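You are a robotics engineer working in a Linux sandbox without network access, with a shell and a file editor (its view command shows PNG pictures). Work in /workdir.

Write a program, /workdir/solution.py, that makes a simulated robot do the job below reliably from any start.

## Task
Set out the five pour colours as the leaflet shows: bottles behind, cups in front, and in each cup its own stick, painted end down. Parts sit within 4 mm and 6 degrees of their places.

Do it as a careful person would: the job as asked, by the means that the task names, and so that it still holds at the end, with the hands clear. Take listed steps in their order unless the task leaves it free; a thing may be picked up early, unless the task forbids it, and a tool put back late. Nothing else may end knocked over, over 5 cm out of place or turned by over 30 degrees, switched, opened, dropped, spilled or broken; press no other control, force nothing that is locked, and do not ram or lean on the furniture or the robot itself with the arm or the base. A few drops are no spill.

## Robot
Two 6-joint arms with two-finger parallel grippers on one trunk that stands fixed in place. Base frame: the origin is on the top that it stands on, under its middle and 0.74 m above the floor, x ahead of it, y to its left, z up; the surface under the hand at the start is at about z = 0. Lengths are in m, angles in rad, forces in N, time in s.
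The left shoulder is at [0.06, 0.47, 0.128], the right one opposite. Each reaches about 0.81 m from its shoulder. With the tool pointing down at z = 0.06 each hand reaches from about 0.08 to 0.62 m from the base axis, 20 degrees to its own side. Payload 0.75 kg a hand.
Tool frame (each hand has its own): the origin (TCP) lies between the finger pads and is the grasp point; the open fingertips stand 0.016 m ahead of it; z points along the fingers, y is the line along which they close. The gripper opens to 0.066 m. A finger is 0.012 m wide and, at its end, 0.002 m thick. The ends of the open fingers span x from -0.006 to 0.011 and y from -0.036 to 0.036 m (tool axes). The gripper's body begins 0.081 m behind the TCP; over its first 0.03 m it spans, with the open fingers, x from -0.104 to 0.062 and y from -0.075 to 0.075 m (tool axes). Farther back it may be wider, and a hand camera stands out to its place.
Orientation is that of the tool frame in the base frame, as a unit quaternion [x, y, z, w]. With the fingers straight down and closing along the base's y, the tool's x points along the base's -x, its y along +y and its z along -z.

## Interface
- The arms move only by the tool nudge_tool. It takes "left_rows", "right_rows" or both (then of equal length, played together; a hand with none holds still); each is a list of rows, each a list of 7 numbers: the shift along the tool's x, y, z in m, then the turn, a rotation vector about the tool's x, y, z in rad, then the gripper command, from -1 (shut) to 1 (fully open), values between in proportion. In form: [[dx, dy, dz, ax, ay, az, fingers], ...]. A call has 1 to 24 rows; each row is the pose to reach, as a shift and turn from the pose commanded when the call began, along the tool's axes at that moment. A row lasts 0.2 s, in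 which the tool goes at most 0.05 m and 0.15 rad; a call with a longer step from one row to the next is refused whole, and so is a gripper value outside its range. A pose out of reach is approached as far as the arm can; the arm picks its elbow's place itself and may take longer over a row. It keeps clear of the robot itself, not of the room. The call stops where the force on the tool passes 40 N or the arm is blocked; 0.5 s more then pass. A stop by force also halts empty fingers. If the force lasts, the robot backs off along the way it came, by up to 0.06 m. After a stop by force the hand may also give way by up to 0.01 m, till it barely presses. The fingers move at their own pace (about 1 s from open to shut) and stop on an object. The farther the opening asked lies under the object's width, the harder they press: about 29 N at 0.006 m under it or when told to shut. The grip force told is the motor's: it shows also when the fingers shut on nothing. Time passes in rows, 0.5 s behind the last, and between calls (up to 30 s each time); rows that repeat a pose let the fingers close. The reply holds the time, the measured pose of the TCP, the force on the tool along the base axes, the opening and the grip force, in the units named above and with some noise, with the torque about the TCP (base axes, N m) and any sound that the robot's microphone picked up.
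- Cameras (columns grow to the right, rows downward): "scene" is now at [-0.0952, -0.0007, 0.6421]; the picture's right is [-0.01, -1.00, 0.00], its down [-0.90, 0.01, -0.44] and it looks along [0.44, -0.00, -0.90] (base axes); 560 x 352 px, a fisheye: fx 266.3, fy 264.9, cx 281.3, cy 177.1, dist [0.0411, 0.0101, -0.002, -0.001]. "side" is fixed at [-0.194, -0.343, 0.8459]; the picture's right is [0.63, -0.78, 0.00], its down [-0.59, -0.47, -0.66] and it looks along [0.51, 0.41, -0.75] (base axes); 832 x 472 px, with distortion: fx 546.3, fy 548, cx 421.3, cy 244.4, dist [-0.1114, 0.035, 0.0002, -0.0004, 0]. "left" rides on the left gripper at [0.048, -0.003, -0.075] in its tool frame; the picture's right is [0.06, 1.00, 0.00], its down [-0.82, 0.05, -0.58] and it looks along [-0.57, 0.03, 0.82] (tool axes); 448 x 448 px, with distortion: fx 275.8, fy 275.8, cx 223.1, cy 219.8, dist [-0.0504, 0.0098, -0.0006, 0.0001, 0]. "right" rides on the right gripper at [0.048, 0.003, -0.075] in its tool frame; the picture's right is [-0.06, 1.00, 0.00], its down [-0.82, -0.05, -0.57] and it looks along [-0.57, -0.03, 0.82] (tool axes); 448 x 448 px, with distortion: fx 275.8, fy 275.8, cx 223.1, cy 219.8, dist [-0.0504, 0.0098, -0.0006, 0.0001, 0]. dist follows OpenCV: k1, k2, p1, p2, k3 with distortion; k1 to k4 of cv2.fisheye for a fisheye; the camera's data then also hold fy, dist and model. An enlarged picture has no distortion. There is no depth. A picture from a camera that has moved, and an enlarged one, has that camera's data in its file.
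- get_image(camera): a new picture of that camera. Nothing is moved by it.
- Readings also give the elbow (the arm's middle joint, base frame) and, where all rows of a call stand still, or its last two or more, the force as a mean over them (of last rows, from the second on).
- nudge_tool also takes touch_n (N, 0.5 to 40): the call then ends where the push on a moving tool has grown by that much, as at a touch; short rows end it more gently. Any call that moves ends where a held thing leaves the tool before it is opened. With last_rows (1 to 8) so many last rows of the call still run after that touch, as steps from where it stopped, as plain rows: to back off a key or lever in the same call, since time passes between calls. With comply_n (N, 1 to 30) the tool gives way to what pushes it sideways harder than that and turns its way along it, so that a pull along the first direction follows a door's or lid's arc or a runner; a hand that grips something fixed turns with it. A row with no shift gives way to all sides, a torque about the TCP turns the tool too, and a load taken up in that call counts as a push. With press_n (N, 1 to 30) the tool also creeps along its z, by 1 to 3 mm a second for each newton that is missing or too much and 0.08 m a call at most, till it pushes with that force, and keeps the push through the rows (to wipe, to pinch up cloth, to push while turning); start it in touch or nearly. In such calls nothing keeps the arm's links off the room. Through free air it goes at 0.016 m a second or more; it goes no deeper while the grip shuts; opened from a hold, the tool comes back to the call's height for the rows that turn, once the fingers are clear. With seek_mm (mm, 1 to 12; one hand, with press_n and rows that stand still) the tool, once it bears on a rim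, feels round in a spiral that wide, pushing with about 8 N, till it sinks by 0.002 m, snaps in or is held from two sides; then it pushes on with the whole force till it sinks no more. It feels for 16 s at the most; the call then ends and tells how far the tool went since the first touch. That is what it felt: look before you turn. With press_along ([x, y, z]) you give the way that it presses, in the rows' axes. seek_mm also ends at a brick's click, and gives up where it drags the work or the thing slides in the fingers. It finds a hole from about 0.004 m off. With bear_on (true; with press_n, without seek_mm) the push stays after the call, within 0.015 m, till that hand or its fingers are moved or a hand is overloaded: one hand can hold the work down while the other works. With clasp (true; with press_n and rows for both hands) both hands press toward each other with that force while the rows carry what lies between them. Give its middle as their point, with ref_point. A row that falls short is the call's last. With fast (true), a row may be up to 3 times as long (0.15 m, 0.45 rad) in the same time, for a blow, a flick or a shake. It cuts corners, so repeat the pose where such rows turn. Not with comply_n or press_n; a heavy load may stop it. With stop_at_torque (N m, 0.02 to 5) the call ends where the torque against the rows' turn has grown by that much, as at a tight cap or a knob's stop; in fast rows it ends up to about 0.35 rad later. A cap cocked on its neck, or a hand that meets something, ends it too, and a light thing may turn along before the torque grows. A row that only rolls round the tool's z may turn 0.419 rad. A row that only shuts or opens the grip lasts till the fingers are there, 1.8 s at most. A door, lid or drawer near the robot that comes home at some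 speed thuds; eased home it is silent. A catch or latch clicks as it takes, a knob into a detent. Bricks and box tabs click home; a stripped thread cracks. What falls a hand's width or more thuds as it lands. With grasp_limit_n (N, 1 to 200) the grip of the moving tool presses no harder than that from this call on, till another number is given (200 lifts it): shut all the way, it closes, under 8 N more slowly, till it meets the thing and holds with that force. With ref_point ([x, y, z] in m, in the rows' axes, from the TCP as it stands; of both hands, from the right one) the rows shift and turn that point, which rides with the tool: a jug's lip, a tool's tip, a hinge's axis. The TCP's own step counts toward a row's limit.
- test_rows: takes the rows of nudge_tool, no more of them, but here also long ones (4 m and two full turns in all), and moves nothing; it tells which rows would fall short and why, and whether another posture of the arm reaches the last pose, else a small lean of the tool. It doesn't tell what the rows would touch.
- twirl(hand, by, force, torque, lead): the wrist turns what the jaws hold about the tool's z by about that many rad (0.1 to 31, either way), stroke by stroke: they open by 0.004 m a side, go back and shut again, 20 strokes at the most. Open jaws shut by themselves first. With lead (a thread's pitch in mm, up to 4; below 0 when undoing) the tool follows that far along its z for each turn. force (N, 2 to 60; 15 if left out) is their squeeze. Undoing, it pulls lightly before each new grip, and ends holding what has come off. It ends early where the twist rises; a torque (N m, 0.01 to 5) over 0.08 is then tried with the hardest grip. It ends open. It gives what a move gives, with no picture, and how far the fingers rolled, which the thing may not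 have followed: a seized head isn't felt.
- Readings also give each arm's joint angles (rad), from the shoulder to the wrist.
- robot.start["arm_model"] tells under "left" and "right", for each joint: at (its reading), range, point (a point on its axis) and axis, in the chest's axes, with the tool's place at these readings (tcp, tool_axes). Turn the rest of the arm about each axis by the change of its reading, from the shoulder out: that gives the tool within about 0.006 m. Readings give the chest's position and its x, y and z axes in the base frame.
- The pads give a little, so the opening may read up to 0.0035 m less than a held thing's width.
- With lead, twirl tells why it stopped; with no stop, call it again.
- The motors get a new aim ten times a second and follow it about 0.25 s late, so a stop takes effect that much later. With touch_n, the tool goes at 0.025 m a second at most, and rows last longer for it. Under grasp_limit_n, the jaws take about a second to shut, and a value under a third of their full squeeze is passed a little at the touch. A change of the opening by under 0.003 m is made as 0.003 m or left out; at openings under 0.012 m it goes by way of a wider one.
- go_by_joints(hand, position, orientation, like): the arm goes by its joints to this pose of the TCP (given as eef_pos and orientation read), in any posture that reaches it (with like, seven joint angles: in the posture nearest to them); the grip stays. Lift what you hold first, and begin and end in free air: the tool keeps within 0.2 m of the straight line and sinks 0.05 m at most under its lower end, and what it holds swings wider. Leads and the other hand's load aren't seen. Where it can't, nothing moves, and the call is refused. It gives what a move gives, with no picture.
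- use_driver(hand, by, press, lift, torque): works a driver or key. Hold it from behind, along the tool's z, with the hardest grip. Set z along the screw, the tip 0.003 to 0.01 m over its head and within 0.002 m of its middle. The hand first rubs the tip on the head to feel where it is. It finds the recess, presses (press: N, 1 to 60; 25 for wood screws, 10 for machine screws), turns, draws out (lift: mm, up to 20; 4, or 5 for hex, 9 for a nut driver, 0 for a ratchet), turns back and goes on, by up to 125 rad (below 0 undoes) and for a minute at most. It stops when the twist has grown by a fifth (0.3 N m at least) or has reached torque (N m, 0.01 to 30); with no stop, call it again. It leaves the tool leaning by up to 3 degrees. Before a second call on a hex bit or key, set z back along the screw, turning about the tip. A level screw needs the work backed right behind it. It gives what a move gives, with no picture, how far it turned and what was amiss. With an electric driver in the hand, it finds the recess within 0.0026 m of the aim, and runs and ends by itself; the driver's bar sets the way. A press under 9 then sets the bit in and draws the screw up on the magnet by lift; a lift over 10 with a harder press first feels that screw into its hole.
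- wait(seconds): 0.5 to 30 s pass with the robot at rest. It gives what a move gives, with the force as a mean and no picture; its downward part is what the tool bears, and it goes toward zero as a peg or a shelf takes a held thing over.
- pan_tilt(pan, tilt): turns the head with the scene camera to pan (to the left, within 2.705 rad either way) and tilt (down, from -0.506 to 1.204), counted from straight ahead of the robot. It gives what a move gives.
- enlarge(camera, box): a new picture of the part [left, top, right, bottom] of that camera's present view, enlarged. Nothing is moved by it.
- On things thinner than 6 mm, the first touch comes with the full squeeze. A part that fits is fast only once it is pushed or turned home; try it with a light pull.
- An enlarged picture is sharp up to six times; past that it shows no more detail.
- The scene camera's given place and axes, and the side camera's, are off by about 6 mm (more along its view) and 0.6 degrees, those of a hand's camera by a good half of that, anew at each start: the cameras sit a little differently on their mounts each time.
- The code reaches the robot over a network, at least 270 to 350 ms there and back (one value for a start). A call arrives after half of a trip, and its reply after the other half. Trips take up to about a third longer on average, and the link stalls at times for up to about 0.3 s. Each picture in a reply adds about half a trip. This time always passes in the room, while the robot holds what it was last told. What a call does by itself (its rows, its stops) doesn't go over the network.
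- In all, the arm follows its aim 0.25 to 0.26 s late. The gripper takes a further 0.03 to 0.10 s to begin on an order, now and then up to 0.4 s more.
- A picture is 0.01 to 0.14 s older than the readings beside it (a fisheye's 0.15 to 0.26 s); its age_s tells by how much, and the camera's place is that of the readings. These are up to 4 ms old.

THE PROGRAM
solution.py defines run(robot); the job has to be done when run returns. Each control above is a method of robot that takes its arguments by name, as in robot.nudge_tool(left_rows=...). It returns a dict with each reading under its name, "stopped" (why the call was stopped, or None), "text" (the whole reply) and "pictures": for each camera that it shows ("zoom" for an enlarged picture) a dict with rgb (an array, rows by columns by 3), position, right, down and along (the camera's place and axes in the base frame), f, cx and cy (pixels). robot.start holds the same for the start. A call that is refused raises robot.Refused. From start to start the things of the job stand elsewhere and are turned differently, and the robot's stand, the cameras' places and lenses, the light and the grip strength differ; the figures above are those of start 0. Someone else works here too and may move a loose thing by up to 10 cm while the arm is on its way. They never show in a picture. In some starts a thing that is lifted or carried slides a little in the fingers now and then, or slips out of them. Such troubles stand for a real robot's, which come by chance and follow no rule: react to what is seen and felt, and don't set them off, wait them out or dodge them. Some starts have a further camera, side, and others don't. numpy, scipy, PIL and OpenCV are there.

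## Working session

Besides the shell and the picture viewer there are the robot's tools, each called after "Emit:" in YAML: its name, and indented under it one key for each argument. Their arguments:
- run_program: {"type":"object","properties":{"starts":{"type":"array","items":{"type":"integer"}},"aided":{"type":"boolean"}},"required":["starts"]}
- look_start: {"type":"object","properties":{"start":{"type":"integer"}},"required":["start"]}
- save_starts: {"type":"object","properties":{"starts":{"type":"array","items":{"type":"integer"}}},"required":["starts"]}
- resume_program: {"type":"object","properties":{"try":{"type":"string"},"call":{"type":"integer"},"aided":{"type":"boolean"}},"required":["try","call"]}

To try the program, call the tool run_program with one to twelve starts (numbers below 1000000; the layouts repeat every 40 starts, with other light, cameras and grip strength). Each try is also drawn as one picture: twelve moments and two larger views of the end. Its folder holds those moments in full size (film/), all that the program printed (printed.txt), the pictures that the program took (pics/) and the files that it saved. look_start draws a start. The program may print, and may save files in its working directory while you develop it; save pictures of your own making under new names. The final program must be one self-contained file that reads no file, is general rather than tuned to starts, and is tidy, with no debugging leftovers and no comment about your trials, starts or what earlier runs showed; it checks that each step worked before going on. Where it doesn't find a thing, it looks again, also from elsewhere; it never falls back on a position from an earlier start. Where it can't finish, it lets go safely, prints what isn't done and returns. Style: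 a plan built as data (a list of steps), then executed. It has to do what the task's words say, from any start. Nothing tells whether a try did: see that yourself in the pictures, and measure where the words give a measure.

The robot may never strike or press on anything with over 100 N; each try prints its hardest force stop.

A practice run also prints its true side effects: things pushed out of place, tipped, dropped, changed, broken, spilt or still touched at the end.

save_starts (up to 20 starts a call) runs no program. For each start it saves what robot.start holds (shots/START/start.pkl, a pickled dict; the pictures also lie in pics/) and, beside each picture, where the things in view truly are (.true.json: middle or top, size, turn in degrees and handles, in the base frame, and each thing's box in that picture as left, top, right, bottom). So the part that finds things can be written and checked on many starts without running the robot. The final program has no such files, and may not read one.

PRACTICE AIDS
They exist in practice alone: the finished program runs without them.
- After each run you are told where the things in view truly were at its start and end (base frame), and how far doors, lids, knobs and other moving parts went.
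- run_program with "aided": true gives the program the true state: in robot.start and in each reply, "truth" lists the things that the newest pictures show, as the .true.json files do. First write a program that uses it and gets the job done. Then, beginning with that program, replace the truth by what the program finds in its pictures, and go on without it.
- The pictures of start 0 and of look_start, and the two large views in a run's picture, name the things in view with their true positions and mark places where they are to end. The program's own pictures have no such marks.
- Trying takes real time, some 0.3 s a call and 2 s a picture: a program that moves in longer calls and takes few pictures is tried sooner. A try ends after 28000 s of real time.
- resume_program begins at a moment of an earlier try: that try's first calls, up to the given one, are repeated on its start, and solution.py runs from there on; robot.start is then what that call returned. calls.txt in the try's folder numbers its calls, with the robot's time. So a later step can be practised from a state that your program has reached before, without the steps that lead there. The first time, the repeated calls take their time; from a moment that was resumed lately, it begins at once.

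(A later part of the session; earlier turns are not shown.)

```bash
cd /workdir/dev; cat src/60_finding.py src/70_planning.py
```

```text
# ---------------------------------------------------------------- finding things

HEAD_POSES = [(0.2, 0.92), (0.6, 0.95), (-0.3, 0.95)]
WORK_DEPTH = 0.665
Match = namedtuple("Match", "score thing T")


class Head:
    def __init__(self, robot):
        self.robot, self.mount, self.wide = robot, np.eye(4), None

    def view(self, picture):
        return View(picture, camera_pose(picture) @ self.mount, self.wide and self.wide.white)

    def face(self, pan, tilt):
        self.robot.pan_tilt(pan=pan, tilt=tilt)
        self.look()

    def look(self):
        self.wide = self.view(self.robot.get_image(camera="scene")["pictures"]["scene"])
        return self.wide

    def zoom(self, point, radius):
        point = np.asarray(point, float)
        half = int(np.clip(radius * self.wide.f[0] / norm(point - self.wide.eye), 46, self.wide.size.min() / 2 - 2))
        centre = np.clip(self.wide.px(point), half, self.wide.size - 1 - half).astype(int)
        corners = np.r_[centre - half, centre + half].tolist()
        return self.view(self.robot.enlarge(camera="scene", box=corners)["pictures"]["zoom"])


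def flat_poses(xs, ys, yaws):
    x, y, yaw = grid(xs, ys, yaws).T
    return pose(np.c_[x, y, np.zeros_like(x)], about(Z, yaw))


def find_tray(view, around, reach):
    """The tray's pose as that picture has it, within reach of a point; or None."""
    guesses = flat_poses(around[0] + steps(reach[0], 0.005), around[1] + steps(reach[1], 0.005), steps(0.2, 0.025))
    T = best_on_rings(view, guesses, ring_middles())
    fit = fit_outline(view, tray_outline, T, T, [0.01] * 5 + [0.1], reaches=(5, 4, 3, 2, 1.5))
    return fit.T if fit.share > 0.6 else None


def find_card(view):
    """The leaflet's pose, or None."""
    edges = card_outline(None)
    points, across = (np.concatenate([edge[i][::2] for edge in edges]) for i in (0, 2))
    light = cv2.GaussianBlur(view.map("light"), (0, 0), 1.5)
    guesses = flat_poses(np.arange(0.44, 0.72, 0.007), np.arange(-0.2, 0.42, 0.007), steps(0.5, 0.035))
    scores = []
    for part in np.array_split(guesses, 60):
        inside, outside = (view.px(apply(part, points + side * 0.008 * across)) for side in (-1, 1))
        scores.append((np.clip(sample(light, inside) - sample(light, outside), -0.1, 0.2) * view.holds(outside)).sum(1))
    T = guesses[np.concatenate(scores).argmax()]
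    fit = fit_outline(view, card_outline, T, T, [0.02, 0.02, 0.003, 0.005, 0.01, 0.1], reaches=(8, 5, 3, 2))
    return fit.T if fit.share > 0.5 else None


def read_card(view, card):
    """The colours from left to right, or None if the leaflet's pictures do not agree on them."""
    places = np.array([np.linspace(left, right, 5) for left, right in CARD_ROWS])
    uv = view.px(apply(card, on_card(places[:, :, None] + grid(steps(0.004, 0.001), steps(0.004, 0.001)))))
    votes = np.stack([sample(view.paint(colour), uv).mean((0, 2)) for colour in PAINTS], 1)
    columns, colours = linear_sum_assignment(-votes)
    agreed = (votes.argmax(1) == colours) & (votes[columns, colours] > 0.1)
    return [list(PAINTS)[i] for i in colours] if agreed.sum() >= 4 else None


def paint_blobs(view, colour, least):
    """The middles of the largest patches of that paint; least is an area in square metres."""
    mask = cv2.morphologyEx((view.paint(colour) > 0.5).astype(np.uint8), cv2.MORPH_OPEN, np.ones((2, 2)))
    _, _, stats, middles = cv2.connectedComponentsWithStats(mask)
    largest = 1 + np.argsort(-stats[1:, cv2.CC_STAT_AREA])[:8]
    return [middles[i] for i in largest
            if stats[i, cv2.CC_STAT_AREA] > least * view.scale(view.on_level(middles[i], 0.03)) ** 2]


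def climb(score, T, turning):
    """Slides a pose over the table, and turns it if asked to, for as long as the score grows."""
    best = score(T)
    for size in (0.006, 0.003, 0.0015):
        for _ in range(6):
            middle = pose(apply(T, Z * 0.04))
            tries = [shifted(T, way * size) for way in (X, -X, Y, -Y)]
            tries += [middle @ pose(R=turn(Z * way * 35 * size)) @ inv(middle) @ T for way in (-1, 1) if turning]
            scores = [score(guess) for guess in tries]
            if max(scores) <= best:
                break
            best, T = max(scores), tries[int(np.argmax(scores))]
    return best, T


class Scene:
    """What has been seen of the table, in axes in which it is level; a thing's T is None while held or lost."""

    def __init__(self, head):
        self.head = head
        self.things = {(kind, colour): Thing(kind, colour) for kind in PAINT_LEVELS for colour in PAINTS}
        self.tray = self.rack = self.card = self.order = None

    def loose_solids(self, without=None):
        return [solid for thing in self.things.values() if thing.T is not None and thing is not without
                for solid in thing.solids()]

    def solids(self, without=None):
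        solids = [box(np.eye(4), [0.3, 0, -0.5], [2, 2, 0.5]), cylinder(np.eye(4), 0, 0.8, 0.05)]
        solids += [box(np.eye(4), [WORK_DEPTH + 0.5, 0, 0], [0.5, 2, 2])] + self.loose_solids(without)
        solids += [] if self.tray is None else tray_solids(self.tray)
        solids += [] if self.card is None else card_solids(self.card)
        return solids + ([] if self.rack is None else [box(self.rack, Z * RACK_TOP / 2, [*RACK_HALF, RACK_TOP / 2])])

    def floor(self, spot):
        on_tray = (abs(apply(inv(self.tray), spot)[:2]) < BOARD_HALF).all()
        return spot * [1, 1, 0] + Z * BOARD_TOP * on_tray

    def survey(self):
        for pan, tilt in HEAD_POSES:
            self.head.face(pan, tilt)
            if self.tray is None:
                self.level()
            if self.tray is not None:
                if self.order is None:
                    self.read_leaflet()
                self.scan([thing for thing in self.things.values() if thing.T is None])
            if self.order and all(thing.T is not None for thing in self.things.values()):
                break
        if self.order is None:
            raise Trouble("the tray or the leaflet was not found")
        feet = np.array([thing.T[:3, 3] for thing in self.things.values() if thing.kind == "stick" and thing.T is not None])
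        if len(feet):
            self.rack = pose((feet.min(0) + feet.max(0)) / 2 * [1, 1, 0], self.tray[:3, :3])

    def level(self):
        """Finds the tray, and corrects the head camera's mount so that the tray lies flat on the table."""
        rough = find_tray(self.head.zoom([0.3, 0.1, 0], 0.42), (0.3, 0.1), (0.1, 0.16))
        if rough is not None:
            view = self.head.zoom(rough[:3, 3], 0.24)
            seen = find_tray(view, rough[:3, 3], (0.015, 0.015))
            if seen is not None:
                self.tray = pose(seen[:3, 3] * [1, 1, 0], swing(seen[:3, 2], Z) @ seen[:3, :3])
                self.head.mount = self.head.mount @ inv(view.T) @ self.tray @ inv(seen) @ view.T
                self.head.look()

    def read_leaflet(self):
        card = find_card(self.head.zoom([0.62, 0.1, 0.12], 0.5))
        if card is not None:
            view = self.head.zoom(apply(card, on_card([0, CARD_LENGTH / 2])), 0.24)
            self.card = fit_outline(view, card_outline, card, card, [0.005] * 5 + [0.02], reaches=(5, 3, 2)).T
            self.order = read_card(view, self.card)

    def matches(self, view, colour, wanted, lying):
        """For each patch of that paint, the kind of thing and the pose that explain it best."""
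        found = []
        for uv in paint_blobs(view, colour, 8e-5):
            spot = view.on_level(uv, 0.04)
            if not (0 < spot[0] < WORK_DEPTH and abs(spot[1]) < 0.75) or self.printed(view, uv):
                continue
            others = [solid for thing in self.things.values() if thing.T is not None and thing.colour != colour
                      for solid in thing.solids()]
            mask, best = uncovered(view, others, spot), Match(0.0, None, None)
            for thing in (self.things[kind, colour] for kind in PAINT_LEVELS):
                def score(T):
                    overlap, in_sight = likeness(view, thing, T, mask)
                    return overlap * min(in_sight + 0.3, 1)

                if thing not in wanted:
                    if thing.T is not None and norm(view.px(apply(thing.T, Z * 0.04)) - uv) < 0.04 * view.scale(spot):
                        best = max(best, Match(score(thing.T) + 0.05, thing, thing.T), key=lambda match: match.score)
                    continue
                for guesses, flat in self.resting_poses(view, uv, thing, lying):
                    scores = [score(T) for T in guesses]
                    if max(scores) > 0.15:
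                        value, T = climb(score, guesses[int(np.argmax(scores))], flat)
                        best = max(best, Match(value * (0.9 if flat else 1), thing, T), key=lambda match: match.score)
            if best.thing in wanted:
                found.append(best)
        return found

    def printed(self, view, uv):
        """Whether that pixel shows one of the leaflet's pictures."""
        if self.card is None:
            return False
        corners = on_card([(0.2, 0.035), (-0.2, 0.035), (-0.2, CARD_LENGTH), (0.2, CARD_LENGTH)])
        outline = view.px(apply(self.card, corners)).astype(np.float32)
        return cv2.pointPolygonTest(outline, tuple(map(float, uv)), False) > 0 and view.on_level(uv, 0.07)[0] > self.card[0, 3]

    def resting_poses(self, view, uv, thing, lying):
        levels = PAINT_LEVELS[thing.kind]
        feet = [self.floor(view.on_level(uv, z + self.floor(view.on_level(uv, z))[2])) for z in levels]
        yield [pose(foot + Z * RACK_FLOOR * (thing.kind == "stick"), self.tray[:3, :3]) for foot in feet], False
        if lying:
            spot = self.floor(view.on_level(uv, thing.lying()[2, 3]))
            yield [shifted(T, spot - T[:3, 2] * [1, 1, 0] * z)
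                   for T in pose(R=about(Z, np.arange(16) * np.pi / 8)) @ thing.lying() for z in levels], True

    def search(self, views, wanted, lying=False, least=0.4):
        """Gives each wanted thing the pose of its best match, if that is good enough."""
        for colour in {thing.colour for thing in wanted}:
            found = [match for view in views for match in self.matches(view, colour, wanted, lying)]
            for match in sorted(found, key=lambda match: match.score):
                if match.score > least:
                    match.thing.T = match.T

    def scan(self, wanted, lying=False):
        views = [self.head.zoom([0.33, y, 0.03], 0.29) for y in (0.45, 0.1, -0.25)]
        self.search(views, wanted, lying)
        self.search(views, [thing for thing in wanted if thing.T is None], lying, 0.3)

    def absent(self, view, thing, hands):
        """Whether the picture shows the thing's place clearly, but not the thing."""
        mask = uncovered(view, self.loose_solids(thing) + hands, apply(thing.T, Z * 0.04))
        overlap, in_sight = likeness(view, thing, thing.T, mask)
        return in_sight > 0.6 and overlap < 0.2

    def review(self, hands):
        """Looks whether everything is still where it was; gives the things that are not, found anew or lost."""
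        wide, moved = self.head.look(), []
        for thing in self.things.values():
            if thing.T is not None and self.absent(wide, thing, hands):
                view = self.head.zoom(apply(thing.T, Z * 0.04), 0.19)
                if self.absent(view, thing, hands):
                    thing.T = None
                    self.search([view], [thing], lying=True)
                    moved.append(thing)
        return moved
# ---------------------------------------------------------------- planning grasps and routes

# How a kind of thing is handled: where and how slanted it may be gripped, from how far the hand closes in,
# how wide it opens to take and to leave it, how wide the thing is, and how hard it is squeezed.
Handling = namedtuple("Handling", "height tilts approach take leave width squeeze")
HANDLING = {
    "bottle": Handling(0.070, np.radians([0, 10, 20, 30, 40, 50, 60, 75]), 0.065, 0.056, 0.048, 0.031, 16),
    "cup": Handling(0.058, np.radians([0, 10, 20, 30, 45, 60]), 0.05, 0.066, 0.066, 0.055, 7),
    "stick": Handling(0.103, np.radians([0, 15, -15, 30, -30, 45, -45, 55, -55]), 0.05, 0.026, 0.03, 0.002, 20),
}
GIVING = HANDLING["stick"]._replace(height=0.058, tilts=np.radians([58, -58, 66, -66, 74, -74]))
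STICK_LEAN, STICK_DEPTH = np.radians(25), 0.006

# Where a thing is to stand, and the shift from there to where it hovers before it is set down.
Goal = namedtuple("Goal", "T way_in")
Choice = namedtuple("Choice", "cost arm grasp")


def cheapest(choices):
    return min(choices, key=lambda choice: choice.cost, default=Choice(np.inf, None, None))


def grasp_of(kind, height, tilt):
    """The tool's pose in the thing's axes; a positive tilt lowers the side of the hand's camera."""
    spin, depth = (np.pi / 2, STICK_DEPTH) if kind == "stick" else (0, 0)
    return pose(Z * height, about(Z, spin) @ DOWN @ about(Y, -tilt)) @ pose([-PAD_X, 0, -depth])


def centred(hold):
    """A thing's pose in tool axes, with its axis brought into the plane midway between the fingers."""
    axis = hold[:3, 2]
    return pose(hold[:3, 3] * [1, 0, 1], swing(axis, unit(axis * [1, 0, 1])) @ hold[:3, :3])


def spins(kind):
    """The turns about its own axis that leave a thing as it was."""
    count = 2 if kind == "stick" else 36
    return pose(R=about(Z, np.arange(count) * 2 * np.pi / count))


def lift_of(thing, T):
    """The shift that takes a thing clear of what it stands in."""
    upright = lean_of(T) < 1
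    return Z * (0.04 if upright and (thing.kind == "stick" or T[2, 3] > BOARD_TOP / 2) else 0.02)


def station_costs(arm, tools, approach, way_in, opening, solids):
    """What it costs to have the hand at each of these poses, coming along its axis and leaving by way_in."""
    way = [tools @ pose(-Z * approach * share) for share in (0, 0.5, 1)] + [shifted(tools, way_in)]
    q = arm.joints_for(np.stack(way, 1))
    room, costs = leeway(q).min(1), np.full(len(tools), np.inf)
    near = room > 0
    if near.any():
        gap = arm.clearance(q[near], hand_spheres(opening), solids).min(1)
        strain = np.maximum(0.3 - room[near], 0) + 0.1 * abs(q[near, 0, 5]) + 0.08 * abs(q[near, 0, 3])
        costs[near] = np.where(gap > 0.002, strain + 0.02 / np.clip(gap, 1e-3, 0.025) - 0.8, np.inf)
    return costs


def station(arm, kind, goal, grasp, opening, solids):
    """The best way round the thing's axis for this grasp at that goal."""
    grasps = spins(kind) @ grasp
    costs = station_costs(arm, goal.T @ grasps, HANDLING[kind].approach, goal.way_in, opening, solids)
    return Choice(costs.min(), arm, grasps[costs.argmin()])


def transfer(arms, thing, start, goal, solids, how=None):
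    """The best arm and grasp to take the thing from start and, if there is a goal, leave it there."""
    how, choices = how or HANDLING[thing.kind], []
    for arm, tilt in itertools.product(arms, how.tilts):
        slant = 1.5 * tilt ** 2
        if slant < cheapest(choices).cost:
            grasp = grasp_of(thing.kind, how.height, tilt)
            choice = station(arm, thing.kind, Goal(start, lift_of(thing, start)), grasp, how.take, solids)
            if goal and choice.cost < np.inf:
                slant += station(arm, thing.kind, goal, grasp, how.leave, solids).cost
            choices.append(choice._replace(cost=choice.cost + slant))
    return cheapest(choices)


def free_spots(thing, goal, solids):
    """Open places on the table between the arms, those in easiest reach first."""
    spots = grid(np.arange(0.11, 0.5, 0.02), np.arange(-0.2, 0.26, 0.02), [0.0])
    gap = distance(spots + 0.011 * Z, [solid for solid in solids if solid.half[2] < 0.4 or solid.radius])
    reach = cdist(spots, np.array(list(SHOULDERS.values())) * [1, 1, 0]).max(1)
    costs = reach + 2 * np.maximum(0.075 - gap, 0) + 0.1 * norm(spots - goal.T[:3, 3])
    chosen = []
    for i in np.argsort(costs):
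        if gap[i] > HANDLING[thing.kind].width / 2 + 0.018 and all(norm(spots[i] - spot) > 0.035 for spot in chosen):
            chosen.append(spots[i])
    return [Goal(pose(spot), 0.02 * Z) for spot in chosen[:8]]


def meeting(giver, hold, taker, goal, solids):
    """Where the giver is to offer the stick that it has at hold, and the taker's choice of grasp there."""
    how, best = HANDLING["stick"], (Choice(np.inf, taker, None), None)
    x, y, z, yaw, lean = grid([0.16, 0.23, 0.3], np.arange(-0.16, 0.1, 0.05), [0.06, 0.1, 0.14],
                              [-0.4, 0, 0.4, np.pi - 0.4, np.pi, np.pi + 0.4], [-0.3, 0, 0.3]).T
    places = pose(np.c_[x, y, z], about(X, lean) @ about(Z, yaw))
    giving = station_costs(giver, places @ inv(hold), how.approach, 0 * Z, how.leave, solids) + 3 * z + abs(lean) / 3
    giving[distance(places[:, :3, 3], solids) < 0.025] = np.inf
    places, giving = places[giving < np.inf], giving[giving < np.inf]
    spheres = hand_spheres(how.take)
    for tilt in how.tilts if len(places) else []:
        leaving = station(taker, "stick", goal, grasp_of("stick", how.height, tilt), how.leave, solids).cost + tilt ** 2
        for grasp in spins("stick") @ grasp_of("stick", how.height, tilt):
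            gap = (distance(apply(grasp, spheres[:, :3]), gripper_solids(inv(hold), how.leave)) - spheres[:, 3]).min()
            if gap > 0.005 and leaving < best[0].cost:
                costs = giving + station_costs(taker, places @ grasp, how.approach, 0.03 * Z, how.take, solids)
                cost = costs.min() + leaving + 0.02 / min(gap, 0.025) - 0.8
                if cost < best[0].cost:
                    best = Choice(cost, taker, grasp), places[costs.argmin()]
    return best


def route(arm, target, solids, margin):
    """Postures between which the arm can go straight by its joints to the target pose; low if it carries something."""
    ends = np.array([arm.q, arm.joints_for(target)])
    spheres, poses = arm.spheres(), arm.pose_at(ends)
    gaps = arm.clearance(ends, spheres, solids)

    def clear(a, b):
        q = joint_line(a, b, 0.015)
        allowed = (gaps - 0.002 + 0.25 * cdist(arm.pose_at(q)[:, :3, 3], poses[:, :3, 3])).min(1)
        return (arm.clearance(q, spheres, solids) >= np.minimum(allowed, margin)).all()

    sideways = np.r_[[0 * Z], circle(0, 0.06, 8), circle(0, 0.14, 8)]
    detours = np.concatenate([sideways + z * Z for z in (0, 0.025, 0.05, 0.08, 0.12, 0.18)])
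    vias = [arm.joints_for(shifted(T, detours)) for T in poses]
    points = [T[:3, 3] + detours for T in poses]
    prices = [np.where((leeway(q) > 0) | (norm(detours) == 0), norm(detours), np.inf) for q in vias]
    heights = detours[:, 2, None] + detours[:, 2]
    costs = prices[0][:, None] + prices[1] + cdist(*points) * (1 + (6 if arm.load else 0) * heights)
    usable = functools.cache(lambda end, i: clear(ends[end], vias[end][i]))
    for i, j in zip(*np.unravel_index(np.argsort(costs, axis=None)[:np.isfinite(costs).sum()], costs.shape)):
        if usable(0, i) and usable(1, j) and clear(vias[0][i], vias[1][j]):
            return [ends[0], vias[0][i], vias[1][j], ends[1]]
    raise Trouble(f"the {arm.side} arm finds no clear way")


def viewpoints(arm, tray, solids, count):
    """Tool poses, as unlike each other as may be, from which the hand's camera sees the tray."""
    column, tilt, heading, roll = grid(range(5), [0.15, 0.55], [-0.7, 0, 0.7], [-1.2, 0, 1.2]).T
    aims = apply(tray, np.outer((2 - column) * PITCH, Y))
    outward = np.arctan2(*(aims - SHOULDERS[arm.side])[:, 1::-1].T)
    R = about(Z, outward + heading) @ about(Y, -tilt) @ DOWN @ about(Z, roll)
    tools = pose(aims, R) @ pose([0.03, 0, -0.21])
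    q = arm.joints_for(tools)
    good = (leeway(q) > 0.1) & (arm.clearance(q, arm.spheres(), solids) > 0.06)
    tools, q, first = tools[good], q[good], (abs(roll) + tilt + abs(heading) + norm(aims - SHOULDERS[arm.side]))[good]
    chosen = [int(first.argmin())] if good.any() else []
    while 0 < len(chosen) < min(count, len(q)):
        chosen.append(int(cdist(q * JOINT_LEVERS, q[chosen] * JOINT_LEVERS).min(1).argmax()))
    return tools[chosen]
```

```bash
cd /workdir/dev; cat src/80_job.py
```

```text
# ---------------------------------------------------------------- the job

Step = namedtuple("Step", "kind colour column")
SETBACKS, ROUNDS = 4, 3
LOOKOUTS = [(0.3, 0.55), (0.5, 0.35), (0.25, 0.2), (0.45, 0.05)]


def make_plan(scene):
    """Bottles, then cups, then sticks, each in an order that keeps the hands clear of those set out before."""
    plan = [Step("bottle", scene.order[column], column) for column in (2, 3, 1, 4, 0)]
    plan += [Step("cup", scene.order[column], column) for column in (4, 3, 2, 1, 0)]
    sticks = [Step("stick", colour, column) for column, colour in enumerate(scene.order)]
    places = {step: scene.things[step[:2]].T for step in sticks}
    sticks.sort(key=lambda step: 0 if places[step] is None else places[step][1, 3])
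    return plan + sticks[-1:] + sticks[:-1]


class Job:
    def __init__(self, robot):
        self.robot = robot
        self.arms = [Arm(robot, side) for side in SHOULDERS]
        self.head = Head(robot)
        self.scene = Scene(self.head)

    def other(self, arm):
        return self.arms[1 - self.arms.index(arm)]

    def holder(self, thing):
        return next((arm for arm in self.arms if arm.load is thing), None)

    def obstacles(self, arm, without=None):
        return self.scene.solids(without) + self.other(arm).solids()

    def goal_of(self, step):
        tray = self.scene.tray
        if step.kind == "stick":
            foot = socket_centre("cup", step.column) + [0, -0.012, 0.004]
            T = tray @ pose(foot, about(X, -STICK_LEAN) @ about(Z, np.pi / 2))
            return Goal(T, tray[:3, :3] @ [0, 0.012, 0.08])
        return Goal(tray @ pose(socket_centre(step.kind, step.column)), Z * (RINGS[step.kind].top - BOARD_TOP + 0.008))

    # ---- getting about

    def travel(self, arm, T, margin=0.022):
        if not arm.anchored:
            arm.anchor()
        stops = route(arm, T, self.obstacles(arm), margin)
        legs = [np.r_[joint_line(a, b, 0.03), [b]] for a, b in zip(stops, stops[1:]) if abs(b - a).max() > 1e-4]
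        if legs:
            arm.follow(np.concatenate(legs))

    def park(self, arm):
        T = pose(SHOULDERS[arm.side] * [0, 1.1, 0] + [0.25, 0, 0.28], DOWN)
        if norm(arm.miss(T)) > 0.05:
            self.travel(arm, T, 0.035)

    def prepare(self):
        for arm in self.arms:
            self.park(arm)
        self.scene.survey()
        for arm in self.arms:
            self.calibrate(arm)
            self.park(arm)

    def calibrate(self, arm):
        mounted = arm.find_fingers(arm.look())
        for T in viewpoints(arm, self.scene.tray, self.obstacles(arm), 9):
            self.travel(arm, T, 0.05)
            view = arm.look()
            mounted = mounted or arm.find_fingers(view)
            arm.learn(view, self.scene.tray, self.scene.loose_solids())
            if mounted and len(arm.sightings) >= 5:
                return
        if len(arm.sightings) < 3:
            raise Trouble(f"the {arm.side} hand's camera does not find the tray")

    # ---- looking

    def measure(self, view, thing, T, reach):
        """The thing's pose, if the picture shows it standing or lying within reach of T."""
        solids = self.scene.solids(thing)[3:]
        T = snap(view, thing.outline, shifted(T, grid(steps(reach, 0.001), steps(reach, 0.001), [0])),
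                 solids + thing.own_blockers(T))
        spread = {"stick": [0.004, 0.004, 0.001, 0.06, 0.02, 0.02]}.get(thing.kind, [0.005, 0.005, 0.0015] + [0.008] * 3)
        fit = fit_outline(view, thing.outline, T, pose(T[:3, 3]), spread, solids + thing.own_blockers(T), (5, 3, 2, 1.5))
        overlap, _ = likeness(view, thing, fit.T, uncovered(view, self.scene.loose_solids(thing), fit.T[:3, 3]))
        return fit.T if fit.share > 0.35 and overlap > 0.25 else None

    def check_hold(self, arm, view):
        """Finds again how the thing sits between the fingers."""
        thing, T = arm.load, arm.T
        blockers = gripper_solids(T, arm.width)[:-1] + thing.own_blockers(T @ arm.hold)
        spread, before = [0.004, 0.0006, 0.004, 0.006, 0.08, 0.006], centred(arm.hold)

        def near(hold, reach, step, span):
            x, z, pitch = grid(steps(0.75 * reach, step), steps(reach, step), steps(20 * reach, 20 * step)).T
            return inv(T) @ snap(view, thing.outline, T @ pose(np.c_[x, 0 * x, z], about(Y, pitch)) @ hold, blockers, span)

        kept, slid = (fit_outline(view, thing.outline, T @ near(hold, 0.002, 0.0005, 1), T, spread, blockers)
                      for hold in (before, near(before, 0.012, 0.0012, 2)))
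        fit = slid if slid.share > kept.share + 0.05 else kept
        if fit.share < 0.3:
            return False
        arm.hold = inv(T) @ fit.T
        return True

    def look_at_stick(self, arm):
        return self.check_hold(arm, self.head.zoom(apply(arm.T @ arm.hold, Z * STICK_L / 2), 0.1))

    def review(self):
        moved = self.scene.review([solid for arm in self.arms for solid in arm.solids()])
        if moved:
            raise Trouble(f"{moved[0]} is not where it was")

    def lost(self):
        return [thing for thing in self.scene.things.values() if thing.T is None and not self.holder(thing)]

    def locate(self):
        """Looks for what is lost, with the head turned several ways and then with the hands' cameras."""
        for arm in self.arms:
            self.park(arm)
        for pan, tilt in HEAD_POSES:
            if self.lost():
                self.head.face(pan, tilt)
                self.scene.scan(self.lost(), lying=True)
        self.head.face(*HEAD_POSES[0])
        for arm in self.arms:
            for x, y in LOOKOUTS:
                if self.lost() and not arm.load:
                    arm.opening = FULL_OPEN
                    self.travel(arm, pose([x, y * np.sign(SHOULDERS[arm.side][1]), 0.27], DOWN), 0.04)
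                    self.scene.search([arm.look()], self.lost(), lying=True)
            self.park(arm)

    # ---- skills

    def grip(self, arm, thing, T):
        """Shuts the fingers on the thing that is at T."""
        how = HANDLING[thing.kind]
        arm.set_fingers(0, grasp_limit_n=how.squeeze)
        if abs(arm.width - how.width) > 0.008:
            raise Trouble(f"the fingers shut to {arm.width:.3f} m, which is not {thing}")
        arm.load, arm.hold, thing.T = thing, centred(inv(arm.T) @ T), None

    def pick(self, arm, thing, grasp):
        how = HANDLING[thing.kind]
        self.park(self.other(arm))
        if thing.kind == "stick":
            thing.T = self.measure(self.head.zoom(apply(thing.T, Z * 0.05), 0.12), thing, thing.T, 0.005)
            if thing.T is None:
                raise Trouble(f"{thing} is not where it was")
        arm.opening = how.take
        self.travel(arm, thing.T @ grasp @ pose(-Z * how.approach))
        self.review()
        view = arm.look()
        if thing.kind != "stick":
            thing.T = self.measure(view, thing, thing.T, 0.012)
            if thing.T is None:
                raise Trouble(f"{thing} is not where it was")
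        T, lift = thing.T, lift_of(thing, thing.T)
        arm.settle(T @ grasp @ pose(-Z * how.approach * 0.8), 0.002)
        arm.glide(T @ grasp)
        arm.settle(T @ grasp, 0.0012)
        self.grip(arm, thing, T)
        arm.glide(shifted(arm.T, lift), free=False)
        view = arm.look()
        if not (self.look_at_stick(arm) if thing.kind == "stick" else self.check_hold(arm, view)):
            raise Trouble(f"{thing} is not seen in the hand")

    def release(self, arm):
        thing, how = arm.load, HANDLING[arm.load.kind]
        T = arm.T @ arm.hold
        arm.set_fingers(how.leave)
        arm.load = None
        arm.glide(arm.T @ pose(-Z * how.approach), 0.012)
        return T

    def place(self, arm, goal, grasp):
        """Sets the thing down at the goal; grasp tells from which side."""
        thing = arm.load
        target = goal.T @ grasp @ arm.hold
        self.travel(arm, shifted(target @ inv(arm.hold), goal.way_in))
        for _ in range(4):
            view = arm.look()
            if thing.kind == "stick":
                self.look_at_stick(arm)
            else:
                self.check_hold(arm, view)
            arm.learn(view, self.scene.tray, self.scene.loose_solids() + thing.solids(arm.T @ arm.hold))
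            T, foot = target @ inv(arm.hold), arm.hold[:3, 3]
            if norm(arm.miss(shifted(T, goal.way_in), foot)[:2]) < 0.003:
                break
            arm.settle(shifted(T, goal.way_in), 0.001, foot)
        arm.settle(shifted(T, goal.way_in - 0.004 * Z), 0.0006, foot)
        arm.glide(shifted(T, goal.way_in / 2), 0.005, free=False)
        if arm.miss(shifted(T, goal.way_in / 2), foot)[2] < -0.005:
            raise Trouble(f"{thing} does not go down")
        arm.glide(T, 0.006, free=False)
        thing.T = self.release(arm)
        view = arm.look()
        if thing.kind != "stick":
            thing.T = self.measure(view, thing, target, 0.004)

    def hand_over(self, giver, goal):
        taker, thing = self.other(giver), giver.load
        choice, place = meeting(giver, giver.hold, taker, goal, self.scene.solids())
        if place is None:
            raise Trouble(f"the hands find no place to pass {thing}")
        how = HANDLING["stick"]
        self.travel(giver, place @ inv(giver.hold))
        self.look_at_stick(giver)
        T = giver.T @ giver.hold
        taker.opening = how.take
        self.travel(taker, T @ choice.grasp @ pose(-Z * how.approach))
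        taker.look()
        taker.settle(T @ choice.grasp @ pose(-Z * how.approach * 0.6), 0.002)
        taker.glide(T @ choice.grasp)
        taker.settle(T @ choice.grasp, 0.001)
        self.head.zoom(T[:3, 3] + Z * 0.06, 0.1)
        self.grip(taker, thing, T)
        self.release(giver)
        if not self.look_at_stick(taker):
            raise Trouble(f"{thing} is not seen in the hand")
        self.park(giver)

    # ---- deciding

    def fetch(self, thing, goal):
        solids = self.scene.solids(thing)
        choice = transfer(self.arms, thing, thing.T, goal, solids)
        if choice.cost > (3.2 if thing.kind == "stick" else 1.2):
            if thing.kind == "stick":
                relay = transfer(self.arms[1:], thing, thing.T, None, solids, GIVING)
            else:
                relay = self.relay(thing, goal, solids, lambda spot: transfer(self.arms, thing, thing.T, spot, solids))[0]
            choice = cheapest([choice, relay._replace(cost=relay.cost + 0.8)])
        if choice.cost == np.inf:
            raise Trouble(f"no hand can get at {thing}")
        self.pick(choice.arm, thing, choice.grasp)

    def relay(self, thing, goal, solids, first_leg):
        """The best first leg to an open place from which the thing can then be brought to its goal."""
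        best = Choice(np.inf, None, None), None
        for spot in free_spots(thing, goal, solids):
            choice = first_leg(spot)
            if choice.cost < best[0].cost:
                cost = choice.cost + transfer(self.arms, thing, spot.T, goal, solids).cost
                best = (choice._replace(cost=cost), spot) if cost < best[0].cost else best
            if best[0].cost < 0.7:
                break
        return best

    def deliver(self, arm, goal):
        thing, solids = arm.load, self.obstacles(arm)

        def leaving(where):
            return station(arm, thing.kind, where, inv(arm.hold), HANDLING[thing.kind].leave, solids)

        choice = leaving(goal)
        if choice.cost < np.inf:
            self.place(arm, goal, choice.grasp)
        elif thing.kind == "stick":
            self.hand_over(arm, goal)
        else:
            choice, spot = self.relay(thing, goal, self.scene.solids(), leaving)
            if spot is None:
                raise Trouble(f"there is no open place to put {thing} down")
            self.place(arm, spot, choice.grasp)

    def is_done(self, step):
        T = self.scene.things[step[:2]].T
        return T is not None and norm(T[:3, 3] - self.goal_of(step).T[:3, 3]) < (0.012 if step.kind == "stick" else 0.005)

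    def advance(self, step):
        """Does the next thing that the step needs."""
        thing, goal = self.scene.things[step[:2]], self.goal_of(step)
        if self.holder(thing):
            self.deliver(self.holder(thing), goal)
        elif thing.T is None:
            self.locate()
            if thing.T is None:
                raise Trouble(f"{thing} is not found")
        else:
            self.review()
            self.fetch(thing, goal)

    def recover(self):
        """Finds out what the hands still hold, and draws them back from whatever they are near."""
        reply = self.robot.wait(seconds=1)
        for arm in self.arms:
            arm.note(reply)
            if arm.load and not self.still_held(arm):
                arm.load = None
            try:
                if not arm.load and arm.opening == 0:
                    arm.set_fingers(min(arm.width + 0.025, FULL_OPEN))
                if arm.T[2, 3] < 0.17:
                    arm.glide(shifted(arm.T, 0.04 * Z) if arm.load else arm.T @ pose(-0.05 * Z), free=False)
            except Trouble as trouble:
                print(trouble)

    def still_held(self, arm):
        if arm.load.kind == "stick":
            return self.look_at_stick(arm)
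        return arm.width > HANDLING[arm.load.kind].width / 2

    def carry_out(self, step):
        setbacks = 0
        for _ in range(4 * SETBACKS):
            if self.is_done(step) or setbacks == SETBACKS:
                break
            try:
                self.advance(step)
            except (Trouble, self.robot.Refused) as trouble:
                print(f"{step.colour} {step.kind}: {trouble}")
                setbacks += 1
                self.recover()


def run(robot):
    job = Job(robot)
    job.prepare()
    for step in make_plan(job.scene):
        job.carry_out(step)
    for arm in job.arms:
        job.park(arm)
```

```bash
cd /workdir/dev; cat build.py dbg.py; ls; ls /workdir; ls /workdir/* | head -60; nproc
```

```text
import glob,sys,os
D='/workdir/dev/'
def source(upto='99'):
    return '\n\n'.join(open(f).read().rstrip('\n')+'\n' for f in sorted(glob.glob(D+'src/*.py')) if os.path.basename(f)[:2]<=upto)
if __name__=='__main__':
    s=source(); open(D+'sol.py','w').write(s)
    if len(sys.argv)>1 and sys.argv[1]=='final': open('/workdir/solution.py','w').write(s)
    elif len(sys.argv)>1: open('/workdir/solution.py','w').write(s+'\n\n'+''.join(open(D+a+'.py').read()+'\n' for a in sys.argv[1:]))
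# ---- development recorder
import pickle, time, traceback, os, sys
np.set_printoptions(precision=1, suppress=True, linewidth=200)
LOG = open('log.txt', 'w'); REC = []; DEV = dict(calls=0, pic=0, truth={}, job=None, clock=0, t0=time.time())
def say(*a):
    print('%d/%.0fs' % (DEV['calls'], DEV['clock']), *a, file=LOG, flush=True)
class Spy:
    def __init__(s, r):
        s.r = r; s.start = r.start; s.Refused = r.Refused; s.take(r.start)
    def take(s, reply):
        DEV['clock'] = reply.get('clock', DEV['clock'])
        t = reply.get('truth')
        if t is not None:
            t = t['things'] if isinstance(t, dict) and 'things' in t else t
            for x in t:
                n = x['name']; c = [c for c in PAINTS if c in n.split()]; k = [k for k in ('bottle', 'cup', 'stick') if k in n]
                DEV['truth'][(k[0], c[0]) if c else n] = dict(x, call=DEV['calls'])
            DEV.setdefault('first', dict(DEV['truth']))
    def __getattr__(s, name):
        def call(**k):
            DEV['calls'] += 1
            try: reply = getattr(s.r, name)(**k)
            except s.r.Refused as e:
                say('REFUSED', name, e); raise
            s.take(reply)
            for p in reply.get('pictures', {}).values(): p['call'] = DEV['calls']; DEV['last'] = p
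            if reply.get('stopped') or 'sound' in reply.get('text', '').lower() or 'heard' in reply.get('text', '').lower(): say('REPLY', name, reply['text'][:400].replace('\n', ' | '))
            DEV['reply'] = reply
            return reply
        return call
def to_mine():
    f = DEV.get('first', {}).get(('stick', 'teal'))
    if f is None or DEV['job'].scene.tray is None: return None
    return DEV['job'].scene.tray @ inv(pose([0.2955, 0.15 + f['centre'][1] - 0.037, 0]))
def versus(thing, T):
    t = DEV['truth'].get((thing.kind, thing.colour)); C = to_mine()
    if t is None or C is None or T is None: return ''
    h = dict(bottle=.052, cup=.035, stick=.057)[thing.kind]
    return 'err %s tilt %.1f/%s%s' % ((apply(T, Z * h) - apply(C, t['centre'])) * 1e3, np.degrees(lean_of(T)), t['tilt'], '' if t['call'] == DEV['calls'] else ' (old %d)' % t['call'])
_vinit = View.__init__
def vinit(s, picture, *a, **k):
    _vinit(s, picture, *a, **k); s.picture = picture
View.__init__ = vinit
_fit = fit_outline
def fit_outline(view, outline, T, frame, spread, solids=(), reaches=(3, 2, 1.5)):
    f = _fit(view, outline, T, frame, spread, solids, reaches)
    who = getattr(outline, '__self__', None); name = outline.__name__ if who is None else who.kind + '_' + who.colour
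    im = cv2.resize(np.asarray(view.picture['rgb'])[:, :, ::-1], None, fx=2, fy=2, interpolation=cv2.INTER_CUBIC).copy()
    for TT, col in ((T, (0, 0, 255)), (f.T, (0, 255, 0))):
        for u in project_outline(view, outline, TT, solids)[1]: cv2.circle(im, (int(u[0] * 2 + 1), int(u[1] * 2 + 1)), 1, col, -1)
    os.makedirs('fits', exist_ok=True); cv2.imwrite('fits/%03d_%s.jpg' % (view.picture.get('call', 0), name), im, [1, 85])
    say('   fit', name, f.matched, '%.2f' % f.share, 'moved', offset(T, f.T) * 1e3, versus(who, f.T) if who else '')
    return f
def keep(kind, view, **k):
    REC.append(dict(kind=kind, picture=view.picture, T=view.T.copy(), white=view.white, truth={a: dict(b) for a, b in DEV['truth'].items()}, C=to_mine(), tray=DEV['job'].scene.tray,
                    things={a: b.T for a, b in DEV['job'].scene.things.items()}, rack=DEV['job'].scene.rack, card=DEV['job'].scene.card, **k))
def wrap_method(cls, name, before=None, after=None):
    f = getattr(cls, name, None)
    if f is None: return
    def g(s, *a, **k):
        if before: before(s, *a, **k)
        r = f(s, *a, **k)
        if after: after(r, s, *a, **k)
        return r
    setattr(cls, name, g)
def force(a): return np.array(DEV['reply'].get(a.side + '_ft_force', [0, 0, 0]))
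wrap_method(Arm, 'glide', after=lambda r, s, T, *a, **k: say('      glide', s.side[0], offset(s.T, T) * 1e3, 'F', force(s), 'w %.1f' % (s.width * 1e3)))
wrap_method(Arm, 'set_fingers', after=lambda r, s, *a, **k: say('   fingers', s.side, '%.1f' % (s.width * 1e3), DEV['reply'].get(s.side + '_grip_force'), force(s)))
def _lb(s, view, *a): DEV['before'] = s.T; keep('learn', view, side=s.side, q=s.q, mount=s.mount, tool=s.T)
wrap_method(Arm, 'learn', _lb, lambda r, s, *a: say('   learn', s.side, r, offset(DEV['before'], s.T) * 1e3, (s.faults * 1e3).round().astype(int).tolist()))
def _look(r, s):
    keep('look', r, side=s.side, q=s.q, mount=s.mount, tool=s.T, load=s.load and (s.load.kind, s.load.colour), hold=s.hold, width=s.width, reading=s.reading)
wrap_method(Arm, 'look', after=_look)
wrap_method(Head, 'zoom', after=lambda r, s, *a: keep('zoom', r, arms=[dict(T=x.T, q=x.q, load=x.load and (x.load.kind, x.load.colour), hold=x.hold, width=x.width) for x in DEV['job'].arms]))
wrap_method(Job, '__init__', before=lambda s, r: DEV.update(job=s))
wrap_method(Job, 'travel', after=lambda r, s, arm, T, *a: say('   travel', arm.side, arm.T[:3, 3] * 1e3, 'miss', offset(arm.T, T) * 1e3))
wrap_method(Job, 'carry_out', lambda s, st: say('STEP', st, 'real %.0f' % (time.time() - DEV['t0'])))
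wrap_method(Job, 'pick', lambda s, arm, t, g: say(' PICK', arm.side, t, 'tilt %.0f' % np.degrees(np.arctan2(-g[2, 0], -g[2, 2])), t.T[:3, 3] * 1e3, versus(t, t.T)))
wrap_method(Job, 'place', lambda s, arm, g, *a: say(' PLACE', arm.side, arm.load, g.T[:3, 3] * 1e3))
wrap_method(Job, 'hand_over', lambda s, arm, *a: say(' HANDOVER', arm.side))
def _hb(s, arm, *a): DEV['hold'] = arm.hold
wrap_method(Job, 'check_hold', _hb, lambda r, s, arm, *a: say('   hold', r, offset(DEV['hold'], arm.hold) * 1e3))
wrap_method(Scene, 'survey', after=lambda r, s: [say(s.order, s.tray[:3, 3] * 1e3)] + [say('  ', t, versus(t, t.T) if t.T is not None else None) for t in s.things.values()])
wrap_method(Scene, 'review', after=lambda r, s, *a: r and say('  REVIEW', [(str(t), versus(t, t.T)) for t in r]))
wrap_method(Job, 'locate', after=lambda r, s: say('  LOCATE lost', [str(t) for t in s.lost()]))
wrap_method(Job, 'recover', after=lambda r, s: say('  RECOVERED', [str(a.load) for a in s.arms]))
_tinit = Trouble.__init__
def tinit(s, *a):
    _tinit(s, *a); say('TROUBLE', *a)
Trouble.__init__ = tinit
_run = run
def run(robot):
    try: _run(Spy(robot))
    except Exception:
        say(traceback.format_exc()); print(traceback.format_exc()[-500:])
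    say('END real %.0f' % (time.time() - DEV['t0'])); print('calls', DEV['calls'], 'real %.0f' % (time.time() - DEV['t0']))
    pickle.dump(REC, open('rec.pkl', 'wb'))
# ---- state snapshots for resume_program: /workdir/dev/resume.txt names a state file
def _dump(s, st):
    d = dict(arms=[{k: ([tuple(x) for x in v] if k == 'sightings' else v) for k, v in vars(a).items() if k not in ('robot', 'load')} for a in s.arms],
             scene={k: v for k, v in vars(s.scene).items() if k not in ('head', 'things')}, things={k: t.T for k, t in s.scene.things.items()},
             mount=s.head.mount, first=DEV.get('first'), truth=DEV['truth'], calls=DEV['calls'])
    os.makedirs('states', exist_ok=True); pickle.dump(d, open('states/%03d_%s_%s.pkl' % (DEV['calls'], st.kind, st.colour), 'wb'))
wrap_method(Job, 'carry_out', _dump)
_prepare = Job.prepare
def prepare(s):
    f = '/workdir/dev/resume.txt'
    if DEV['clock'] < 1 or not os.path.exists(f): return _prepare(s)
    d = pickle.load(open(open(f).read().strip(), 'rb'))
    for a, x in zip(s.arms, d['arms']): vars(a).update(x); a.sightings = [Sighting(*y) for y in a.sightings]
    vars(s.scene).update(d['scene']); s.head.mount = d['mount']; DEV['calls'] = d['calls']
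    if d['first']: DEV['first'] = d['first']; DEV['truth'] = d['truth']
    for k, T in d['things'].items(): s.scene.things[k].T = T
    s.head.look()
Job.prepare = prepare
__pycache__
a1.py
a2.py
a3.py
a4.py
a5.py
a6.py
b1.py
b2.py
b3.py
b4.py
b5.py
ba.py
base0.py
build.py
c1.py
dbg.py
exp1.py
fits.pkl
fol.py
hold.py
k0.py
m.png
m2.png
m_bottle.png
m_cup.png
mont.py
off.py
only.py
shape.py
sol.py
src
stats.py
t1.py
u.py
v0.py
dev
pics
runs
shots
solution.py
start0
/workdir/solution.py

/workdir/dev:
__pycache__
a1.py
a2.py
a3.py
a4.py
a5.py
a6.py
b1.py
b2.py
b3.py
b4.py
b5.py
ba.py
base0.py
build.py
c1.py
dbg.py
exp1.py
fits.pkl
fol.py
hold.py
k0.py
m.png
m2.png
m_bottle.png
m_cup.png
mont.py
off.py
only.py
shape.py
sol.py
src
stats.py
t1.py
u.py
v0.py

/workdir/pics:

/workdir/runs:
003_start0
004_start0
005_start0
005_start3
006_start41
006_start42
006_start44
006_start45
006_start47
006_start49
007_start0
008_start0
009_start0
010_start0
011_start0
011_start2
2
```

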